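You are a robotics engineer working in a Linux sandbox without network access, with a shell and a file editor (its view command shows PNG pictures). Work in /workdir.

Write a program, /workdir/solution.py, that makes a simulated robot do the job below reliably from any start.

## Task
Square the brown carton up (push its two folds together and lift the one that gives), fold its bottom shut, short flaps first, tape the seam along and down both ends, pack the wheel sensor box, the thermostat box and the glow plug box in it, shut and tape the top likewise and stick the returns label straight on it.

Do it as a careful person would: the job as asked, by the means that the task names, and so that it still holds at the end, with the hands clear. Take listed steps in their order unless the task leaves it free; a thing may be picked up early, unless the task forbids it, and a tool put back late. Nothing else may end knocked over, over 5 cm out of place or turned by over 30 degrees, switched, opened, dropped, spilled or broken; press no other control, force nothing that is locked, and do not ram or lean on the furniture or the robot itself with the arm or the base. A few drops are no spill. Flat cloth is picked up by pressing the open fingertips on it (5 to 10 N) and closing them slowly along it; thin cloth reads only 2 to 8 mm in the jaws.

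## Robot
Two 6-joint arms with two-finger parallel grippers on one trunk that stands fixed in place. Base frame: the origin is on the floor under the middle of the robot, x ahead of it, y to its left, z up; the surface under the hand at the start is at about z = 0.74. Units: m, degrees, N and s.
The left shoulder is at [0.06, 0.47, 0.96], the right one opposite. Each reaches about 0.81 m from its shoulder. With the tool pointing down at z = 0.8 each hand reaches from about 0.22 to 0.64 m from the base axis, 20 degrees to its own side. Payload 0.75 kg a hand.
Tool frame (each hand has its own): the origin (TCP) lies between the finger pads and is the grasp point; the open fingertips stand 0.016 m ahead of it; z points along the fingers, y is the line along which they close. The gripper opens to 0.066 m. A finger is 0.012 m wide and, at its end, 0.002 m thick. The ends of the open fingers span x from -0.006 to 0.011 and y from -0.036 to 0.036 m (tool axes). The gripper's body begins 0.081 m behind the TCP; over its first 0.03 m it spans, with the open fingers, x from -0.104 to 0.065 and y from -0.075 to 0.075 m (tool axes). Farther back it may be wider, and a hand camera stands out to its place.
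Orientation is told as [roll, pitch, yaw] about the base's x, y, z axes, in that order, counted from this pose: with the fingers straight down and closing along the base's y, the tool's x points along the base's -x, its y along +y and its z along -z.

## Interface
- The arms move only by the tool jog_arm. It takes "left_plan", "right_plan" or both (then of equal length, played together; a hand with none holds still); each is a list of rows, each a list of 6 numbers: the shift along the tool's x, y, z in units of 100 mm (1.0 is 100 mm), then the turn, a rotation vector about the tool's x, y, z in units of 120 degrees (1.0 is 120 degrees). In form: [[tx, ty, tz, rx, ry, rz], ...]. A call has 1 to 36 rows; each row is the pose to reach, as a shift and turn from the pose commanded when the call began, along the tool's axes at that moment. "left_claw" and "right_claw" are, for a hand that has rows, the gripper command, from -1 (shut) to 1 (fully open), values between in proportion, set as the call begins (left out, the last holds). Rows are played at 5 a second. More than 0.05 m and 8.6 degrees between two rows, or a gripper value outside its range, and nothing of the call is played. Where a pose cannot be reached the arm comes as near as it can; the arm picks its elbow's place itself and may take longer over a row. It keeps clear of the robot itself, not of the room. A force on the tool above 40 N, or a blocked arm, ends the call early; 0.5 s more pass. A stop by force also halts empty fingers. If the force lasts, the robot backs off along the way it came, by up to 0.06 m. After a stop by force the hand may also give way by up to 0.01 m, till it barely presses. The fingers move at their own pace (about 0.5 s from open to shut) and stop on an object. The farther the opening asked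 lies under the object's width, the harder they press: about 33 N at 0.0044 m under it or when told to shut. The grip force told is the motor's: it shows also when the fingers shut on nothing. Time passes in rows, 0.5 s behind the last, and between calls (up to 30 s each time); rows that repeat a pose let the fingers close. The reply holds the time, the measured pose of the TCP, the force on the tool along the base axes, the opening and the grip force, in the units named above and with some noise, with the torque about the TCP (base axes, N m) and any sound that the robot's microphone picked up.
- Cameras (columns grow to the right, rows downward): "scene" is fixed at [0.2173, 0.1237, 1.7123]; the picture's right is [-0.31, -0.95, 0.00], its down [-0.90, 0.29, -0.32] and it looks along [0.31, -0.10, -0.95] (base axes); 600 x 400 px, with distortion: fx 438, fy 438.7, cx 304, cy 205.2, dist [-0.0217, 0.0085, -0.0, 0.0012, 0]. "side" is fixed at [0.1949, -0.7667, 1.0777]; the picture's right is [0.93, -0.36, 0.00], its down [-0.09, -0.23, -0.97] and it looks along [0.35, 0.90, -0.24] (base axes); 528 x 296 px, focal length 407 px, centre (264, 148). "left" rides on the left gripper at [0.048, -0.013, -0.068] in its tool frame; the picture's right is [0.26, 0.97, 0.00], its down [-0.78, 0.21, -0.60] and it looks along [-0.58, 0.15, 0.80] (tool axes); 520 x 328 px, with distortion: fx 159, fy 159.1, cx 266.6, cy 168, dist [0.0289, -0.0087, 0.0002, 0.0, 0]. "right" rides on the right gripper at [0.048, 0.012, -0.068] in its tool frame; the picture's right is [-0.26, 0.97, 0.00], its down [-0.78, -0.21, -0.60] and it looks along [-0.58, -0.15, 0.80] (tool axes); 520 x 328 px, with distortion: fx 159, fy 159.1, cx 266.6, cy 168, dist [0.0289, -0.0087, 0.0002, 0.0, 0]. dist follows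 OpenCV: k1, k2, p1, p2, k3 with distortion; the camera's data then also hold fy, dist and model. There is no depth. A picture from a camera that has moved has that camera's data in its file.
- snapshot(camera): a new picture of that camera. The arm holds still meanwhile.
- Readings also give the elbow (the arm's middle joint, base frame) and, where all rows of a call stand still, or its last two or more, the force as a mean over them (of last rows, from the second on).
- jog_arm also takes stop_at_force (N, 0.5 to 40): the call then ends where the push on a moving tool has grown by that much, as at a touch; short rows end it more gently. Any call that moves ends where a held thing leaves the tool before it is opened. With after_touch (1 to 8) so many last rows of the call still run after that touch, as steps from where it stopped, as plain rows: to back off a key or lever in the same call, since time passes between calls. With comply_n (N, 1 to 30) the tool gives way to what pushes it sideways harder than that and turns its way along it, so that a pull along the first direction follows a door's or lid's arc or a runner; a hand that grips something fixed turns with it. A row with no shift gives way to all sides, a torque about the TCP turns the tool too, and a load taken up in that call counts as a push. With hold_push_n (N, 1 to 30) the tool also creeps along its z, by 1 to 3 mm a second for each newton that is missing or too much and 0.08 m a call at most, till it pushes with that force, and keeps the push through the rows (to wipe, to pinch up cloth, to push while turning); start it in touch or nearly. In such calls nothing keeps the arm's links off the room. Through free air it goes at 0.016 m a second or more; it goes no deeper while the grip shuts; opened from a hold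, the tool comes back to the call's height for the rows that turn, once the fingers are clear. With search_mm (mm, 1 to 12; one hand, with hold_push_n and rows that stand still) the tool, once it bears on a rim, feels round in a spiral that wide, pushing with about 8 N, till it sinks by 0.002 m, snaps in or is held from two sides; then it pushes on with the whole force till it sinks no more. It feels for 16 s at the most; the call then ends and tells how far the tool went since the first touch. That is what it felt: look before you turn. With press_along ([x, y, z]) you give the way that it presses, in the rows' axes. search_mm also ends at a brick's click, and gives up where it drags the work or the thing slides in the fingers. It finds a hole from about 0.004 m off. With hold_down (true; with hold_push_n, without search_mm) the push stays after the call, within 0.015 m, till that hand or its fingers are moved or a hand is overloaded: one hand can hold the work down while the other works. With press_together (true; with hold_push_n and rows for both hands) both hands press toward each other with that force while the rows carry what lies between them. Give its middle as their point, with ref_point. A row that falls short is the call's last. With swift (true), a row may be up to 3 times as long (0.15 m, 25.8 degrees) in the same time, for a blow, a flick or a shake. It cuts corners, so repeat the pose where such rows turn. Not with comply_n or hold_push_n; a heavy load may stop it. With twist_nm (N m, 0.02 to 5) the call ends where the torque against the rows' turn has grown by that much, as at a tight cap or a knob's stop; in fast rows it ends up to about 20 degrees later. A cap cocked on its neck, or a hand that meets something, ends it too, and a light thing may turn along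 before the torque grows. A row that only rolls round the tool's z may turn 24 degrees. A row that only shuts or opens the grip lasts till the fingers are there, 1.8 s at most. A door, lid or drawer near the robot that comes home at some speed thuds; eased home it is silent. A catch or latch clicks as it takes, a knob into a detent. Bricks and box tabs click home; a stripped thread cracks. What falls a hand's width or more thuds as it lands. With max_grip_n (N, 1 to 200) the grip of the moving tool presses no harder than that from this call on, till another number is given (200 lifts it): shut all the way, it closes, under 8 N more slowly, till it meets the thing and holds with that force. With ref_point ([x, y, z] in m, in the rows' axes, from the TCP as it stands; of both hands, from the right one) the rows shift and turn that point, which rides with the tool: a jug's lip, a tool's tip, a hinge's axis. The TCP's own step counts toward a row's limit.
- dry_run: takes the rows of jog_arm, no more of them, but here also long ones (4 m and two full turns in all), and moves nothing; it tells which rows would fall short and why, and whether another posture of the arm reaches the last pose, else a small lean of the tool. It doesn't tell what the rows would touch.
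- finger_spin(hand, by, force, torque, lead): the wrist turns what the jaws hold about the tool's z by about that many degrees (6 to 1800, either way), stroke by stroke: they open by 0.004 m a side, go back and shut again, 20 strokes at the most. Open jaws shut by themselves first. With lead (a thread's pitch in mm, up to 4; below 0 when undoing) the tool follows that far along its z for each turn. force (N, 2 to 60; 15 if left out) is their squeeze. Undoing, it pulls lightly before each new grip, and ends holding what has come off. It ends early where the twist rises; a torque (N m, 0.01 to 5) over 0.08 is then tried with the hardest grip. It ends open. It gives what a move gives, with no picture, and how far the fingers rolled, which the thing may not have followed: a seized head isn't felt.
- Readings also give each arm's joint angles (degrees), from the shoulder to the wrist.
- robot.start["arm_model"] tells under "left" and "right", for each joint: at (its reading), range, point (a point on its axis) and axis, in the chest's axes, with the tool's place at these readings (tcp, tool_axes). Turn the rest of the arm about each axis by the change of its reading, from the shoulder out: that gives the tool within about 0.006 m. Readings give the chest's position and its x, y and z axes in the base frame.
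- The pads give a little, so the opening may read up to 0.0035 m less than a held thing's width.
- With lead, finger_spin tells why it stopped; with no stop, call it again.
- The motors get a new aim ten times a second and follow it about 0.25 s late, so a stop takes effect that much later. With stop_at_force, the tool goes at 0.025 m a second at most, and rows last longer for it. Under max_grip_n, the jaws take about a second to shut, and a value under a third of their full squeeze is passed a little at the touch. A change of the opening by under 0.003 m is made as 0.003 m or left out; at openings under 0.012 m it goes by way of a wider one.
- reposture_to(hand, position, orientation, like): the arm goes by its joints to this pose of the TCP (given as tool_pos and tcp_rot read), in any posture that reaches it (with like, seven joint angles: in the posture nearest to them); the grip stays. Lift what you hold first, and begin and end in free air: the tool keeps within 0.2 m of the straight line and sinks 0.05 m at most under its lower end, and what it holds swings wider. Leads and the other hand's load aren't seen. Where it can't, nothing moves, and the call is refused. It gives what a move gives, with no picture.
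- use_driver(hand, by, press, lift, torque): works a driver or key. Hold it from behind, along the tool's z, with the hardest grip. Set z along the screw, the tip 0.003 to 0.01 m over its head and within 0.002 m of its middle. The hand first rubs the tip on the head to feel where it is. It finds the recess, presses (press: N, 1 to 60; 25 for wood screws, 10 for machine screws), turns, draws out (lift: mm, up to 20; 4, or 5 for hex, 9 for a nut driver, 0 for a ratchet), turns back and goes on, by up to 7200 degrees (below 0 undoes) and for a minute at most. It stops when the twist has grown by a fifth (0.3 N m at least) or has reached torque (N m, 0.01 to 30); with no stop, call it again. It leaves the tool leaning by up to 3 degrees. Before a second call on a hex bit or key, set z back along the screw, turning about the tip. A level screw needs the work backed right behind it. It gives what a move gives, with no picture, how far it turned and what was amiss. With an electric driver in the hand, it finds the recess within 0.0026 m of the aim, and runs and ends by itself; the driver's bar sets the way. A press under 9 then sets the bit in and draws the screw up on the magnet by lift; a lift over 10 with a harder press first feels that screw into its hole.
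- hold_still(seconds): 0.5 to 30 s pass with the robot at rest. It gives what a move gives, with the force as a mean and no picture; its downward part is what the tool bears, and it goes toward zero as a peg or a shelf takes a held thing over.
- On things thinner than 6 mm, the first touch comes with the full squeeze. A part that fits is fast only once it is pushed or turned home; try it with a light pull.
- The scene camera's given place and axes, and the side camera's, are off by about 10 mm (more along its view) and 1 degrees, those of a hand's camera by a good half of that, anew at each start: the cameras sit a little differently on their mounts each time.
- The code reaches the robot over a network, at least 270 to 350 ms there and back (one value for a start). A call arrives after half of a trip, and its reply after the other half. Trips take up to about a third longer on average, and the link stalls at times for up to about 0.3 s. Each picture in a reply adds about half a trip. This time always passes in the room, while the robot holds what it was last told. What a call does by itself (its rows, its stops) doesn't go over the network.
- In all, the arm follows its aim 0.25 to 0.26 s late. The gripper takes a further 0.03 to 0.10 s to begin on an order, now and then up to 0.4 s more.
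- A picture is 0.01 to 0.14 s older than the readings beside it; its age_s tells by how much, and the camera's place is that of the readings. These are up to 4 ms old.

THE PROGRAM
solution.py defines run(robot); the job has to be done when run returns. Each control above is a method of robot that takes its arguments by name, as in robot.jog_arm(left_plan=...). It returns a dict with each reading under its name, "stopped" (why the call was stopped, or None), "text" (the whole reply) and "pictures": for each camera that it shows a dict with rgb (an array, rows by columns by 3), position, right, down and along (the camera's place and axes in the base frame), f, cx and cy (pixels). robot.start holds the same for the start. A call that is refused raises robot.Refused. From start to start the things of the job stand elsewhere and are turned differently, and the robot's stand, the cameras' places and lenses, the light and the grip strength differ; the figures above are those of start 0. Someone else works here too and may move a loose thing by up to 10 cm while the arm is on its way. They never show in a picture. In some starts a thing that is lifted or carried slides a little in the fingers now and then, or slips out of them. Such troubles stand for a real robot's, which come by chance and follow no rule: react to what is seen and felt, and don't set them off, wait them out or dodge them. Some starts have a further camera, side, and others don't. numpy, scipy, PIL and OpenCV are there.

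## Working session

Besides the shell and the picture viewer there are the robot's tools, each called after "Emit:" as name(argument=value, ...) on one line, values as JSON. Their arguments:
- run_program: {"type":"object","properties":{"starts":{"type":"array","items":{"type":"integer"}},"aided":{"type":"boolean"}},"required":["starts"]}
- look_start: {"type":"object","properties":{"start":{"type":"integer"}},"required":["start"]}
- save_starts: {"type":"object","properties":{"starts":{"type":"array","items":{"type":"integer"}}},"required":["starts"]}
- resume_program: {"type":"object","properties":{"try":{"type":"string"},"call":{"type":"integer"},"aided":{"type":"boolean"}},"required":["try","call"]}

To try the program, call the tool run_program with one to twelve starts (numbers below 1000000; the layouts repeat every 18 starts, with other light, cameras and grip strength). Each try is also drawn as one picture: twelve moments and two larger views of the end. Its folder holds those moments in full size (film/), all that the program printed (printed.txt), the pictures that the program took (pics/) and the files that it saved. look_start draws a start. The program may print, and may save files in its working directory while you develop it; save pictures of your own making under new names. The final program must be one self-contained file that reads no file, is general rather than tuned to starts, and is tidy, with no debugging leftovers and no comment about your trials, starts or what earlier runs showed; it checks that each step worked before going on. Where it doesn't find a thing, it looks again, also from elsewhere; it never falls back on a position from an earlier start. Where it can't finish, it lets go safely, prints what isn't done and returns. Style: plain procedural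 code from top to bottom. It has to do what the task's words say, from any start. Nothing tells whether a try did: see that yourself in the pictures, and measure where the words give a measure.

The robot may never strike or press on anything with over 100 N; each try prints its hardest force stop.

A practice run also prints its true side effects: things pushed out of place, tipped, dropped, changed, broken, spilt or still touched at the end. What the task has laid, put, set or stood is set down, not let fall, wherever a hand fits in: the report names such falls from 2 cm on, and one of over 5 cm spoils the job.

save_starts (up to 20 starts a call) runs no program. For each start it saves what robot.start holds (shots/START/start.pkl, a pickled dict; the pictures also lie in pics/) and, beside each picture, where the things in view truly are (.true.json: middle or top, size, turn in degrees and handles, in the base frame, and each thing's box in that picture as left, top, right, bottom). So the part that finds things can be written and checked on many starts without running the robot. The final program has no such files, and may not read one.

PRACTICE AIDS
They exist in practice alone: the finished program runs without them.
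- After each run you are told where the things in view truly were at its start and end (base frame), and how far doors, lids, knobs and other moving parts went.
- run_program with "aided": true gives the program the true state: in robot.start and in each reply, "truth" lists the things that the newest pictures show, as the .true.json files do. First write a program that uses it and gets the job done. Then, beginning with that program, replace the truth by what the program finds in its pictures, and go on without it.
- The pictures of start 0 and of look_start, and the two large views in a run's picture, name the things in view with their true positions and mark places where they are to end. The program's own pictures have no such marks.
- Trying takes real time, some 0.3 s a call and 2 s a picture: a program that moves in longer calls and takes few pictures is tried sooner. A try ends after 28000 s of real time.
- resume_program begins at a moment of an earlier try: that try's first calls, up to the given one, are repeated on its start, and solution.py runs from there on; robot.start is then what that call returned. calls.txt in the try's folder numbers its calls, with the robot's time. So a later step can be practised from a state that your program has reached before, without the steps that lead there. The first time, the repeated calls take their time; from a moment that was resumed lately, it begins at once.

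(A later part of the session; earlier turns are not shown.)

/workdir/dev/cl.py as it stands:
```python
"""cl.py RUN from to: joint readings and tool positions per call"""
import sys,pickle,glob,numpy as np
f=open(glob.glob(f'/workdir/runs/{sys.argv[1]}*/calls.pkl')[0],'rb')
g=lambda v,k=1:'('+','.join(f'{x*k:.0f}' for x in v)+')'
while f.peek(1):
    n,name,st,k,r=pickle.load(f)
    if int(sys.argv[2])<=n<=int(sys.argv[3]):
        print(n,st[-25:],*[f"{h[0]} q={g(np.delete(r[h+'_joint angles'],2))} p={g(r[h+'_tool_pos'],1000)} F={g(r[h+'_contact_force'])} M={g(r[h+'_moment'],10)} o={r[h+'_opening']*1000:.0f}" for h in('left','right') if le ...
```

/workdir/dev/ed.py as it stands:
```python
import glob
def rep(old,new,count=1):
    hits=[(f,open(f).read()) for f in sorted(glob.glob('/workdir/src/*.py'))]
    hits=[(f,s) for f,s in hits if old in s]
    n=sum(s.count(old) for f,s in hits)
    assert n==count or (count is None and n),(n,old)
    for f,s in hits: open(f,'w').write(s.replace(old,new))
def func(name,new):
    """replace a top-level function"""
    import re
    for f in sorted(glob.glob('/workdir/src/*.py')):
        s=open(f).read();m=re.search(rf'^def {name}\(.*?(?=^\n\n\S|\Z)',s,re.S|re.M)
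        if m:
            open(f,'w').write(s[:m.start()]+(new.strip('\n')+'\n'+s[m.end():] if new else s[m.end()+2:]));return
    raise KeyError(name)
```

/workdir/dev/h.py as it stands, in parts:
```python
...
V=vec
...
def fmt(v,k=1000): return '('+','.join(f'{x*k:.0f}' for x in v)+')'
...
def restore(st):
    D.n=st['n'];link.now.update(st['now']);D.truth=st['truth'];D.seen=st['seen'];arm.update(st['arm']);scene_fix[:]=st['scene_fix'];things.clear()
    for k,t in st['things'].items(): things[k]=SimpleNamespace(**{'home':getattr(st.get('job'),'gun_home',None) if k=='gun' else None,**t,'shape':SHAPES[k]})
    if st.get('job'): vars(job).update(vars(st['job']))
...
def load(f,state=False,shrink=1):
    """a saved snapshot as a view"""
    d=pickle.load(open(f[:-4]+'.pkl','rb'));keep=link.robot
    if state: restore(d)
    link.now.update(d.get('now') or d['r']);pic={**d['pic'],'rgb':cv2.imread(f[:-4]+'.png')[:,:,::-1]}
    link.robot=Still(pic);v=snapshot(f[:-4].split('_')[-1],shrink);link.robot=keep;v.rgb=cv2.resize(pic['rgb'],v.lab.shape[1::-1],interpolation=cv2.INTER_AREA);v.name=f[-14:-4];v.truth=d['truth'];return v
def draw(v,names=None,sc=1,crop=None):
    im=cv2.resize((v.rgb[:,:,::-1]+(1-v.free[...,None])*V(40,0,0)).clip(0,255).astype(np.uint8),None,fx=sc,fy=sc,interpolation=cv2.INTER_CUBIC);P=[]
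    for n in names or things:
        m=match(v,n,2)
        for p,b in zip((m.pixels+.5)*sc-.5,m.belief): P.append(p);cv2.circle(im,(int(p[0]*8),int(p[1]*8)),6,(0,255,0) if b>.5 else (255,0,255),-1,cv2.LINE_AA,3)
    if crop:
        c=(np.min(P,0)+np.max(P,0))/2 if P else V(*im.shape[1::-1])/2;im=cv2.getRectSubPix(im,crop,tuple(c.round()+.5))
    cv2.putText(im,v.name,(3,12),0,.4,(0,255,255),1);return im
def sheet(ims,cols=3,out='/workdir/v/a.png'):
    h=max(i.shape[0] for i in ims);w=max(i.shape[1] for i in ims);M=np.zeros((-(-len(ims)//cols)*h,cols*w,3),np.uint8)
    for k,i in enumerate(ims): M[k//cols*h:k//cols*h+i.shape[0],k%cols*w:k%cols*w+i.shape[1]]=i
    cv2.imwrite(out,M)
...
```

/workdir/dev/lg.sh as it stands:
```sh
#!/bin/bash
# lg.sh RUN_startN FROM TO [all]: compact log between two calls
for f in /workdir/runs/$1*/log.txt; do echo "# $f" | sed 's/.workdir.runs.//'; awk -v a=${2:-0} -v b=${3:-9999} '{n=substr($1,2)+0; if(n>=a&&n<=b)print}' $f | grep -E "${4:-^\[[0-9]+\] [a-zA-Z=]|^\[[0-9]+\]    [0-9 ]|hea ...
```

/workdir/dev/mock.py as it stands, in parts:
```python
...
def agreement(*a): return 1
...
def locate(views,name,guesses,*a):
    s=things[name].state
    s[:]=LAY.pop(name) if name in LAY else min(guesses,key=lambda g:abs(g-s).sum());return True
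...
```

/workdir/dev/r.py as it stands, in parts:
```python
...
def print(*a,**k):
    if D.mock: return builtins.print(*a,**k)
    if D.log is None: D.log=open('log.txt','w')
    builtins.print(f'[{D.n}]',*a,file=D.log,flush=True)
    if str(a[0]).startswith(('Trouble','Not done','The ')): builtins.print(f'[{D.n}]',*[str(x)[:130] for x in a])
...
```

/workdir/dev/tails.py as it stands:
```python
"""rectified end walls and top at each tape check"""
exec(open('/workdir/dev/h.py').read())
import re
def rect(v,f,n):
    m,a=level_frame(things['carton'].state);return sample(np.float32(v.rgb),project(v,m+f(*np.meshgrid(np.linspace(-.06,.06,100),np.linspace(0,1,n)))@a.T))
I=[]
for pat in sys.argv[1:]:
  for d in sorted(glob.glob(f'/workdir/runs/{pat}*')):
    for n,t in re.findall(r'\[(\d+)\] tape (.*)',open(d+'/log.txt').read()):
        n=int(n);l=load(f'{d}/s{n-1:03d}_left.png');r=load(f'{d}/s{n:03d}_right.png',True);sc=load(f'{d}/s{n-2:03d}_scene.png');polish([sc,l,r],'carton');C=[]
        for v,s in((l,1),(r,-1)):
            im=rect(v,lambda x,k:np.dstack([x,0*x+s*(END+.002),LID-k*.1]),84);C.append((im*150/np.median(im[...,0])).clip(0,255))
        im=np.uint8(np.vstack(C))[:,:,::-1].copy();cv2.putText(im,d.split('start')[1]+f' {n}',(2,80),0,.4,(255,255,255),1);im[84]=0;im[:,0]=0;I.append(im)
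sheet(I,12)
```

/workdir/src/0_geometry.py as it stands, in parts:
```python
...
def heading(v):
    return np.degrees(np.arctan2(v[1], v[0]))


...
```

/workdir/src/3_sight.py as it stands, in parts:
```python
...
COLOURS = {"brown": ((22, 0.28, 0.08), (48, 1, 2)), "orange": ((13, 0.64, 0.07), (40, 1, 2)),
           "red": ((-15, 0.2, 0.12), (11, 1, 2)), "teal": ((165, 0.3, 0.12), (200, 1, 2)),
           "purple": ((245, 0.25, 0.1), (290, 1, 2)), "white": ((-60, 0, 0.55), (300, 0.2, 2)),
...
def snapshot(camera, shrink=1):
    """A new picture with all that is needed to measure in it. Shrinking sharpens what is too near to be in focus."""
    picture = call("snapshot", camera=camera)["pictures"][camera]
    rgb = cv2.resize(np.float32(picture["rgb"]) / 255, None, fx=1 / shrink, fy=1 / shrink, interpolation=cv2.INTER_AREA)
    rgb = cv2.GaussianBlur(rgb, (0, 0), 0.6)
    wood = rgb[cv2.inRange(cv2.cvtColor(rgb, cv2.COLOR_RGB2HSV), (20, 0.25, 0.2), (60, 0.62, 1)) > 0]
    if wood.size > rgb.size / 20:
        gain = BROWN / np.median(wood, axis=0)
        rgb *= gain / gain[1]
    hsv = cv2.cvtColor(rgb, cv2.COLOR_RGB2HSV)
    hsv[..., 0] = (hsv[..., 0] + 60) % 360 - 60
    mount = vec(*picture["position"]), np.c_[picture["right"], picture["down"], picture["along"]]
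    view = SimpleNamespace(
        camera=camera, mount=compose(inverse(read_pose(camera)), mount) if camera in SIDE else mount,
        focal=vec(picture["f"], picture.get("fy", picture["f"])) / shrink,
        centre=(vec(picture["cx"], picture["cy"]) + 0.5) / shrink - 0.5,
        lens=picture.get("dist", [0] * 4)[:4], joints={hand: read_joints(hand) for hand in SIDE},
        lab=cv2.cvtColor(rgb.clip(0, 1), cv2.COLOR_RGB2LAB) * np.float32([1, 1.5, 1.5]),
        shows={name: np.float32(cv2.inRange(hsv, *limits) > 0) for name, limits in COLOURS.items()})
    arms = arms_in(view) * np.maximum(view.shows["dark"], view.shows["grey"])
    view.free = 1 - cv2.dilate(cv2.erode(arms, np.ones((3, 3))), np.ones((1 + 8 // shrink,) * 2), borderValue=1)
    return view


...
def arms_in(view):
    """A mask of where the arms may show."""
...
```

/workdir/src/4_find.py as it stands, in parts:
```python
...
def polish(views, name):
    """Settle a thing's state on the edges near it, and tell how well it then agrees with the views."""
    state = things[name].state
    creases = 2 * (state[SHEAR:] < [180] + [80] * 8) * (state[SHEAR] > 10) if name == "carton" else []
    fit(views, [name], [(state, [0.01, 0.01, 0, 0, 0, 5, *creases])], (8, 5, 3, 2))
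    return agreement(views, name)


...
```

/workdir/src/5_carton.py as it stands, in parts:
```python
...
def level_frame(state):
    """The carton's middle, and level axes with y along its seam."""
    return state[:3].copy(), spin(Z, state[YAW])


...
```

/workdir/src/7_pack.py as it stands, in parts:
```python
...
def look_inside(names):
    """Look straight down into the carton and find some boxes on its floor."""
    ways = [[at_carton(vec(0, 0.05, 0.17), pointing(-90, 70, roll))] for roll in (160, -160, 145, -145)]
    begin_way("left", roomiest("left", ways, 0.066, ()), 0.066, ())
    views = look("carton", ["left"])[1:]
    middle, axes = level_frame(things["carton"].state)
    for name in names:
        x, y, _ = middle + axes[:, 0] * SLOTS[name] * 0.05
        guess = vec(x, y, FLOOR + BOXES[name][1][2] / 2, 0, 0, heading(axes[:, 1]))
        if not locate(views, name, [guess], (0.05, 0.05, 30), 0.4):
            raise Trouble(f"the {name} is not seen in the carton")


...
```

Emit:
resume_program(try="085_start27", call=289, aided=true)

```text
start 27: the program ran to its end; ended at 1195 s after 158 calls; force stops 0; side effects: none; picture: runs/088_start27/film.png
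truly, at the start (base frame, m): brown carton middle [0.48, 0.065, 0.742], turned -90.0 degrees; wheel sensor box middle [0.595, 0.383, 0.758], turned -8.0 degrees; brown carton inside top [0.435, 0.065, 0.828], turned -90.0 degrees; thermostat box middle [0.481, 0.369, 0.76], turned -150.0 degrees; glow plug box middle [0.596, 0.251, 0.754], turned -46.0 degrees; returns label middle [0.405, -0.33, 0.815], turned -90.0 degrees; brown carton back bottom flap middle [0.386, -0.105, 0.752], turned to 0.0 degrees (shut 90.0, open 0.0); brown carton front bottom flap middle [0.386, 0.065, 0.742], turned to 0.0 degrees (shut 90.0, open 0.0); brown carton back wall middle [0.48, -0.105, 0.752], turned to 178.0 degrees (shut 90.0, open 0.0); brown carton left bottom flap middle [0.39, 0.1, 0.749], turned to 0.0 degrees (shut 90.0, open 0.0); brown carton left wall middle [0.48, 0.1, 0.749], turned to 2.0 degrees (shut 90.0, open 0.0); brown carton back top flap middle [0.574, -0.105, 0.752], turned to 0.0 degrees (shut 90.0, open 0.0); brown carton right top flap middle [0.57, -0.14, 0.745], turned to -0.0 degrees (shut 90.0, open 0.0); brown carton front top flap middle [0.574, 0.065, 0.742], turned to 0.0 degrees (shut 90.0, open 0.0); brown carton left top flap middle [0.57, 0.1, 0.749], turned to 0.0 degrees (shut 90.0, open 0.0); label feeder middle [0.431, -0.33, 0.777], turned -90.0 degrees
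truly, at the end (base frame, m): brown carton middle [0.505, 0.005, 0.792], turned -53.0 degrees; thermostat box middle [0.478, -0.018, 0.767], turned 128.0 degrees; returns label middle [0.404, -0.076, 0.845], turned -144.0 degrees; label feeder middle [0.431, -0.33, 0.777], turned -90.0 degrees; brown carton back wall middle [0.37, -0.105, 0.792], turned to 92.2 degrees (shut 90.0, open 0.0)
truly, parts that move: brown carton back bottom flap turns from 90 (shut) to 0 (open) degrees: 0 at the start, 0 to 90.2 on the way, 90 at the end; brown carton front bottom flap turns from 90 (shut) to 0 (open) degrees: 0 at the start, 0 to 90.2 on the way, 90 at the end; brown carton back wall turns from 90 (shut) to 0 (open) degrees: 178 at the start, 92.2 to 178 on the way, 92.2 at the end; brown carton left bottom flap turns from 90 (shut) to 0 (open) degrees: 0 at the start, 0 to 89.9 on the way, 89.8 at the end; brown carton left wall turns from 90 (shut) to 0 (open) degrees: 2 at the start, 2 to 87.8 on the way, 87.8 at the end; brown carton back top flap turns from 90 (shut) to 0 (open) degrees: 0 at the start, 0 to 90.3 on the way, 90.2 at the end; brown carton right top flap turns from 90 (shut) to 0 (open) degrees: -0 at the start, -0 to 147.3 on the way, 89.9 at the end; brown carton front top flap turns from 90 (shut) to 0 (open) degrees: 0 at the start, 0 to 90.3 on the way, 90.2 at the end
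[447] The carton is packed, taped and labelled.
```

```bash
cd /workdir && bash dev/lg.sh 088 | grep -v "carton s" | cut -c1-150
```

```text
# 088_start27/log.txt
[291] glow plug s 0.85 (599,282,754) -27 | true-est (-3,-0,0) yaw 0 tilt 0
[294] wheel sensor l 0.83 (405,-71,765) 127 | true-est (-3,-1,-0) yaw -0 tilt 0
[294] thermostat l 0.78 (464,-26,767) 127 | true-est (-1,-1,-0) yaw -0 tilt 0
[294] inside (-37,1)/(-37,2,-0) (38,2)/(38,1,-0) (-10,10)
[304] wheel sensor l 0.48 (392,-85,765) 126 | true-est (-2,-1,-0) yaw 0 tilt 0
[304] thermostat l 0.78 (481,-15,767) 121 | true-est (-1,-1,-0) yaw -0 tilt 0
[304] inside (-59,-2)/(-59,-3,-0) (54,2)/(55,0,-0) (-33,24)
[308] glow plug sl 0.88 (599,283,754) -27 | true-est (-3,-1,0) yaw 0 tilt 0
[315] in hand glow plug (2,1,1) (-0,1,0) true-est (-2,-1,0) yaw -0 tilt 0
[322] wheel sensor l 0.64 (402,-75,765) 127 | true-est (-10,-6,-0) yaw -0 tilt 0
[322] thermostat l 0.77 (476,-15,767) 127 | true-est (-1,-0,-0) yaw -0 tilt 0
[322] glow plug l 0.80 (435,-49,761) 126 | true-est (-3,-1,-0) yaw -0 tilt 0
[322] inside (-45,-3)/(-54,-3,-0) (51,2)/(52,2,-0) (-3,-1)/(-3,-1,-0) (-18,23)
[322] == cp 9 t=862
[322] == cp 10 t=862
[336] scan (437,-46,792) 0 360 37 88 90/90/0/0 | true (434,-46,792) 0 360 37 88 90/90/1/0
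[336] == cp 11 t=913
[357] gun rs 0.85 (626,-402,769) 83 | true-est (-2,-0,0) yaw -0 tilt 0
[369] in hand gun (-2,0,2) (-0,1,-0) true-est (-3,1,1) yaw -6 tilt 91
[375] in hand gun (2,-0,2) (-0,1,360) true-est (-1,0,1) yaw -18 tilt 92
[383] in hand gun (7,0,-12) (0,-4,-0) true-est (-3,1,-0) yaw 0 tilt 86
[387] . seal:232>draw_tape:181>guide_roller:143 rF=(2,11,-6) o=22.7 heard: snap
[398] gun rs 0.86 (625,-411,769) 83 | true-est (-2,1,0) yaw -0 tilt 0
[405] tape [np.float64(1.0), np.float64(1.0), np.float64(1.0)]
[405] == cp 12 t=1078
[409] label s 0.85 (407,-330,815) 0 | true-est (-2,0,0) yaw -0 tilt 0
[413] label sr 0.85 (407,-330,815) -0 | true-est (-2,0,0) yaw 0 tilt 0
[446] label sl 0.90 (406,-75,845) -54 | true-est (-2,-1,0) yaw -0 tilt 0
[446] == cp 13 t=1186
[447] The carton is packed, taped and labelled.
```

```bash
cd /workdir && cat > /tmp/t4.py <<'E'
exec(open('/workdir/dev/h.py').read())
I=[]
for n in(304,322):
    f=[f for f in sorted(glob.glob(f'/workdir/runs/088*/s*.pkl')) if int(f.split('/')[-1][1:4])>n][0];restore(pickle.load(open(f,'rb')));v=load(glob.glob(f'/workdir/runs/088*/s{n}_left.png')[0]);v.rgb=np.uint8((v.rgb/255)**.6*255);v.rgb[v.shows['teal']>0]//=2;I.append(draw(v,list(BOXES)[:2],2.5,(480,400)))
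sheet(I,2)
E
python3 /tmp/t4.py; bash dev/lg.sh 088 369 390 . | cut -c1-130 | sed 's/seal:232>draw_tape//; s/>guide_roller:143//'; grep -c rip runs/088*/log.txt; grep rip runs/088*/log.txt | sed 's/seal:232>draw_tape//; s/>guide_roller:143//'
```

```text
# 088_start27/log.txt
[369] in hand gun (-2,0,2) (-0,1,-0) true-est (-3,1,1) yaw -6 tilt 91
[370] . :167>start_tape:151 rF=(8,3,-10) o=21.8
[372] . :168 rF=(0,0,-10) o=21.8
[375] in hand gun (2,-0,2) (-0,1,360) true-est (-1,0,1) yaw -18 tilt 92
[377] . :172 lF=(-0,0,-5) o=47.7
[378] . :173 lF=(-11,6,1) o=0.0
[379] . :174 lF=(1,2,12) o=0.0
[381] . :176 rF=(-1,-9,-2) o=21.7
[383] in hand gun (7,0,-12) (0,-4,-0) true-est (-3,1,-0) yaw 0 tilt 86
[384] . :178 rF=(-1,-12,-1) o=21.7
[387] . :181 rF=(2,11,-6) o=22.7 heard: snap
[388] . :181 rF=(4,7,-7) o=22.2
[389] . :182 lF=(-1,0,-4) o=0.0
[390] . seal:233>put_gun_back:117>travel:341>swing:168 rF=(8,2,-8) o=21.8
8
[310]   . pack:182>take_box:61>grip:354>set_jaws:348 lF=(2,-1,4) o=45.2
[359]   . seal:231>take_gun:102>grip:354>set_jaws:348 rF=(-2,-2,4) o=21.8
[371]   . :167>start_tape:153 rF=(3,-4,-11) o=23.5 heard: rip, rip
[376]   . :170 rF=(-2,-5,8) o=21.7 heard: rip, rip, rip
[380]   . :175 rF=(-3,-4,-1) o=21.7 heard: rip, rip, rip, rip
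[385]   . :179 rF=(-4,-5,-0) o=22.7 heard: rip
[386]   . :180 rF=(-2,-11,-1) o=22.7 heard: rip
[416]   . stick_label:253>take_label:205>grip:354>set_jaws:348 rF=(0,-3,11) o=0.0
```

View /workdir/v/a.png

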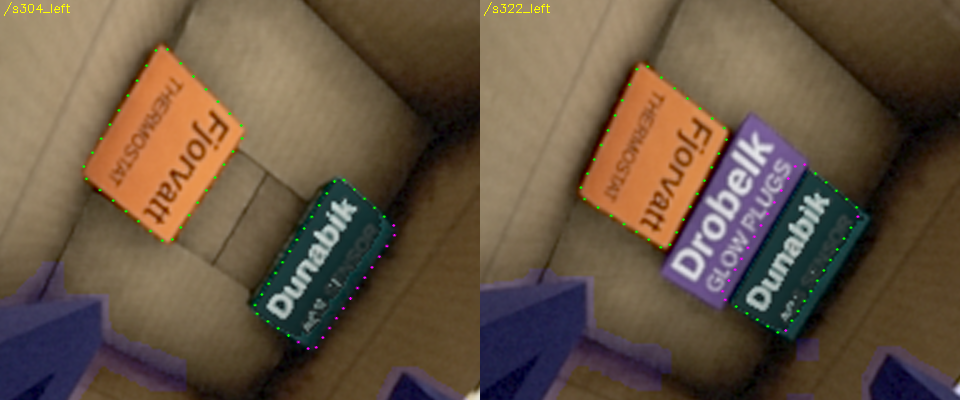

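```bash
cd /workdir && python3 - <<'E'
import sys;sys.path.insert(0,'/workdir/dev')
from ed import *
rep('"teal": ((165, 0.3, 0.12), (200, 1, 2))','"teal": ((160, 0.3, 0.05), (205, 1, 2))')
rep('''    arms = arms_in(view) *''','''    for lettered in ("teal", "purple"):
        solid = cv2.morphologyEx(view.shows[lettered], cv2.MORPH_OPEN, np.ones((3, 3)))
        view.shows[lettered] = np.maximum(view.shows[lettered], cv2.morphologyEx(solid, cv2.MORPH_CLOSE, np.ones((13, 13))))
    arms = arms_in(view) *''')
rep('(0.05, 0.05, 30), 0.4)','(0.05, 0.05, 30), 0.33)')
E
cat > dev/ins.py <<'E'
"""re-run the look_inside fits of some runs"""
exec(open('/workdir/dev/h.py').read())
import re
for pat in sys.argv[1:]:
  for d in sorted(glob.glob(f'/workdir/runs/{pat}*')):
    for n,t in re.findall(r'\[(\d+)\] inside (.*)',open(d+'/log.txt').read()):
        v=load(f'{d}/s{int(n):03d}_left.png',True);polish([v],'carton');m,a=level_frame(things['carton'].state);T={t['name']:t for t in v.truth};o=[]
        for name in list(BOXES)[:t.count('/')]:
            x,y,_=m+a[:,0]*SLOTS[name]*.05;locate([v],name,[V(x,y,FLOOR+BOXES[name][1][2]/2,0,0,heading(a[:,1]))],(.05,.05,30),.2)
            o.append(f"{agreement([v],name):.2f}{fmt(((T[name]['centre']-things[name].state[:3])@a)[:2])}")
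        print(d[-11:],n,*o)
E
python3 dev/ins.py 085 086 088
```

```text
085_start27 262 0.75(-3,1)
085_start27 284 0.75(-3,1) 0.66(-1,2)
085_start27 289 0.74(-3,1) 0.67(-1,2)
085_start27 298 0.58(-6,2) 0.65(-3,1)
086_start27 292 0.84(-3,1) 0.77(-2,0)
086_start27 332 0.78(-4,1) 0.77(-0,-1)
088_start27 294 0.83(-3,1) 0.78(-2,0)
088_start27 304 0.60(-2,1) 0.78(-2,1)
088_start27 322 0.71(-4,1) 0.77(-1,0) 0.85(-3,0)
```

```bash
cd /workdir && python3 dev/tails.py 088 && python3 - <<'E'
import cv2
a=cv2.imread('/workdir/v/a.png')[:,:100];f=cv2.imread('/workdir/runs/088_start27/film/'+sorted(__import__('os').listdir('/workdir/runs/088_start27/film'))[-1])
print(f.shape);a=cv2.resize(a,None,fx=f.shape[0]/a.shape[0],fy=f.shape[0]/a.shape[0]);cv2.imwrite('/workdir/v/a.png',cv2.hconcat([a,f[:,:640]]))
E
python3 dev/cl.py 088 380 388; sed -n 176,182p src/6_seal.py; grep -E "^38[3-8] " runs/088*/calls.txt
```

```text
(400, 640, 3)
380 tape:175>guide_roller:143 r q=(71,27,96,50,-46,-49) p=(361,70,1043) F=(-3,-4,-1) M=(4,1,-1) o=22
381 tape:176>guide_roller:143 r q=(75,30,89,59,-45,-66) p=(338,101,1035) F=(-1,-9,-2) M=(1,2,2) o=22
384 tape:178>guide_roller:143 r q=(84,52,67,63,-52,-110) p=(263,193,956) F=(-1,-12,-1) M=(2,2,2) o=22
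385 tape:179>guide_roller:143 r q=(84,54,70,58,-52,-112) p=(258,189,926) F=(-4,-5,-0) M=(6,7,2) o=23
386 tape:180>guide_roller:143 r q=(82,47,74,59,-52,-81) p=(282,169,972) F=(-2,-11,-1) M=(2,1,1) o=23
387 tape:181>guide_roller:143 r q=(73,26,91,54,-43,-74) p=(342,91,1071) F=(2,11,-6) M=(3,1,-2) o=23
388 tape:181>guide_roller:143 r q=(56,13,108,28,-36,-39) p=(431,-26,1084) F=(4,7,-7) M=(3,0,-1) o=22
    guide_roller((WALL, 0, 45, 75), (WALL, 0, 60, 70, 0.004), free=True)
    look_in_hand("gun", ["scene"])
    guide_roller((WALL, 0, 80, 60, 0.004), (WALL, -0.012, 90, 30, 0.004))
    guide_roller(*[(WALL, z, 90, 30, 0, 6, 0.8 * pry) for z in (-0.012, -tail)])
    guide_roller(*[(WALL, -tail, 90, pitch, 0, 4) for pitch in (40, 50, 65)], (WALL, -tail, 90, 55, 0.04))
    guide_roller((WALL, 0.05, 90, 50, 0.04), (-0.02, 0.05, 90, 75), free=True)
    move({"left": meant("left", Z * 0.04)}, free=True)
383 1017.3 s snapshot
384 1023.9 s jog_arm
385 1026.9 s jog_arm
386 1034.8 s jog_arm
387 1042.8 s jog_arm
388 1048.7 s jog_arm
```

View /workdir/v/a.png

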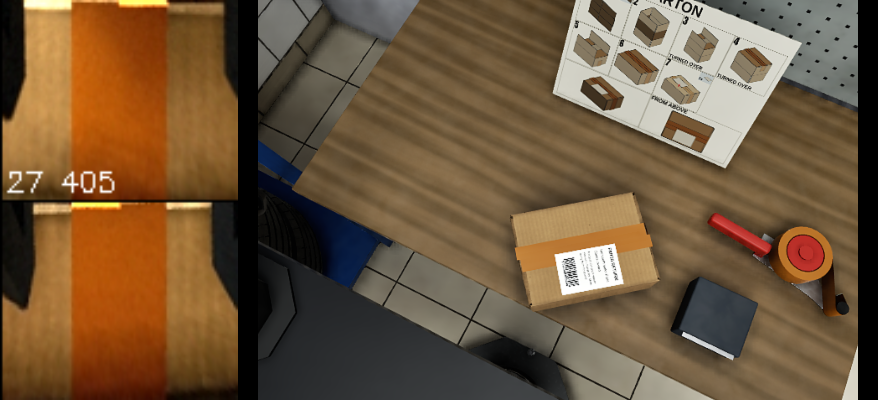

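```bash
cd /workdir && ls && wc -l src/*.py && cat solution.py && cat dev/r.py
```

```text
dev
old
pics
runs
shots
solution.py
src
start0
v
   87 src/0_geometry.py
   96 src/1_things.py
  398 src/2_arm.py
  225 src/3_sight.py
  163 src/4_find.py
  239 src/5_carton.py
  234 src/6_seal.py
  262 src/7_pack.py
   96 src/8_job.py
 1800 total
exec(open('/workdir/dev/r.py').read())
def run(robot):
    global TRIES
    at(robot,'085_start27/s289');TRIES=1;D.step=8;work_through(STEPS[8:])
"""run harness: logs to log.txt, saves snapshots and checkpoints, compares estimates with the truth"""
exec(open('/workdir/dev/h.py').read())
import builtins
D.trace=();D.cams=('left','right');D.names=['carton'];D.log=None;D.save=True;D.step=0;D.tag=0
def print(*a,**k):
    if D.mock: return builtins.print(*a,**k)
    if D.log is None: D.log=open('log.txt','w')
    builtins.print(f'[{D.n}]',*a,file=D.log,flush=True)
    if str(a[0]).startswith(('Trouble','Not done','The ')): builtins.print(f'[{D.n}]',*[str(x)[:130] for x in a])
def note(r):
    for t in r.get('truth') or []: D.truth[t['name']]=t
    if 'truth' in r: D.seen=[t['name'] for t in r['truth']]
def stack(tb=None): return '>'.join(f'{f.name}:{f.lineno}' for f in (traceback.extract_tb(tb) if tb else traceback.extract_stack()) if '/src/' in f.filename and f.name not in('call','follow','move','attempt','work_through','run','snapshot','begin_way'))
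class Proxy:
    def __getattr__(s,name):
        if name in('start','Refused'): return getattr(D.robot,name)
        def f(**k):
            r=getattr(D.robot,name)(**k);D.n+=1
            if D.mock: return r
            if name=='snapshot':
                note(r);D.last=r.get('truth') or []
                if D.save:
                    c=k['camera'];p=r['pictures'][c];cv2.imwrite(f's{D.n:03d}_{c}.png',p['rgb'][:,:,::-1]);link.now.update(r)
                    pickle.dump(dict(dump(),pic={k:v for k,v in p.items() if k!='rgb'},truth=r.get('truth')),open(f's{D.n:03d}_{c}.pkl','wb'))
            else:
                extra=[l[:330] for l in r['text'].split('\n') if not l.startswith(('time_s','left_','right_','chest','left joints','right joints','stops so far'))]
                pickle.dump((D.n,name,stack(),k,{a:b for a,b in r.items() if a not in('pictures','truth')}),open('calls.pkl','ab'))
                print('  .',stack(),*[f"{h[0]}F={fmt(r[h+'_contact_force'],1)} o={r[h+'_opening']*1000:.1f}" for h in SIDE if h+'_plan' in k],*extra)
                if any(t in stack() for t in D.trace):
                    T=[];link.now.update(r)
                    for c in D.cams: s.snapshot(camera=c);T+=D.last
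                    print('     true',*[error_of(n,T).split('|')[-1] for n in D.names],*[f'{h[0]}tip={fmt(actual(h)[0]+actual(h)[1][:,2]*.016)}' for h in SIDE])
            return r
        return f
def error_of(name,truth):
    s=things[name].state
    if name=='carton':
        t=true_state(truth,s);return fs(s)+' | true '+fs(t)
    T={t['name']:t for t in truth};p,R=place(name)
    t=T.get({'label':'returns label','gun':'red tape gun'}.get(name,name))
    if name=='gun': p=p+R@GUNC
    return f"{fmt(p)} {heading(R[:,0]):.0f}"+(f" | true-est {fmt(V(*t['centre'])-p)} yaw {wrap(t['yaw']-heading(R[:,0]),90):.0f} tilt {t['tilt']}" if t else '')
GUNC=V(.1402,.05,0)
_snapshot,_locate,_attempt,_lih,_scan,_best=snapshot,locate,attempt,look_in_hand,scan_flaps,best_posture
def snapshot(camera,*a):
    v=_snapshot(camera,*a);v.truth=getattr(D,'last',[]);return v
def locate(views,name,*a):
    t=time.process_time();ok=_locate(views,name,*a)
    if ok or 'keep_track' not in stack(): print('look',name,''.join(v.camera[0] for v in views),f'{agreement(views,name):.2f}' if ok else 'FAIL',error_of(name,sum((v.truth for v in views),[])),f'{time.process_time()-t:.0f}s')
    return ok
def scan_flaps(views,flaps):
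    _scan(views,flaps);print('scan',error_of('carton',sum((v.truth for v in views),[])))
def look_in_hand(name,*a):
    s=things[name].state.copy();_lih(name,*a);d=things[name].state-s;print('in hand',name,fmt(d[:3]),fmt(d[3:6],1),error_of(name,D.truth.values()).split('|')[-1])
_share,_inside=tape_share,look_inside
def tape_share(views,a,b,facing):
    r=_share(views,a,b,facing);D.shares=getattr(D,'shares',[])[-2:]+[r]
    if facing[2] and len(views)>1: print('tape',D.shares)
    return r
def look_inside(names):
    _inside(names)
    if not D.mock:
        m,a=level_frame(true_state(D.truth.values(),things['carton'].state))
        print('inside',*[fmt(in_carton(n).mean(0)[:2])+'/'+(fmt((D.truth[n]['centre']-m)@a-Z*in_carton(n).mean(0)) if n in D.truth else '') for n in names],fmt(middle_gap()) if len(names)>1 else '')
def best_posture(hand,poses,*a,**k):
    r=_best(hand,poses,*a,**k)
    if r[1]<-.004 and sys._getframe(1).f_code.co_name=='begin_way': print('NO POSTURE',hand,r[1]);why(hand,poses)
    return r
def cp(name):
    if not D.mock: pickle.dump(dump(),open(f'cp_{name}.pkl','wb'));print(f'== cp {name} t={link.now["time_s"]:.0f}')
def attempt(title,action):
    titles=[t for t,_ in STEPS]
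    if title in titles and D.step!=titles.index(title): D.step=titles.index(title);cp(D.step)
    def traced():
        try: action()
        except Trouble as e:
            print('raised at',stack(e.__traceback__))
            if not D.mock:
                T=[];cp(f't{D.n}')
                for c in ['scene',*SIDE]+['side']*('side' in D.robot.start.get('pictures',{})): link.robot.snapshot(camera=c);T+=D.last
                if 'carton' in things: print('state',error_of('carton',T))
            raise
    return _attempt(title,traced)
def begin(robot,run=None,name=None):
    D.robot=robot;link.robot=Proxy()
    if run: restore(pickle.load(open(glob.glob(f'/workdir/runs/{run}*/cp_{name}.pkl')[0],'rb')))
    else:
        link.now.update(robot.start);note(robot.start)
        for h in SIDE: settle(h)
def go(robot,run=None,first=0,last=None,tries=4):
    global TRIES
    TRIES=tries;begin(robot,run,first);D.step=first
    work_through(STEPS[first:last])
    if last: cp(last)
def at(robot,f):
    """take up the state saved with a snapshot"""
    D.robot=robot;link.robot=Proxy();restore(pickle.load(open(glob.glob(f'/workdir/runs/{f}_*.pkl')[0],'rb')));D.truth={}
```

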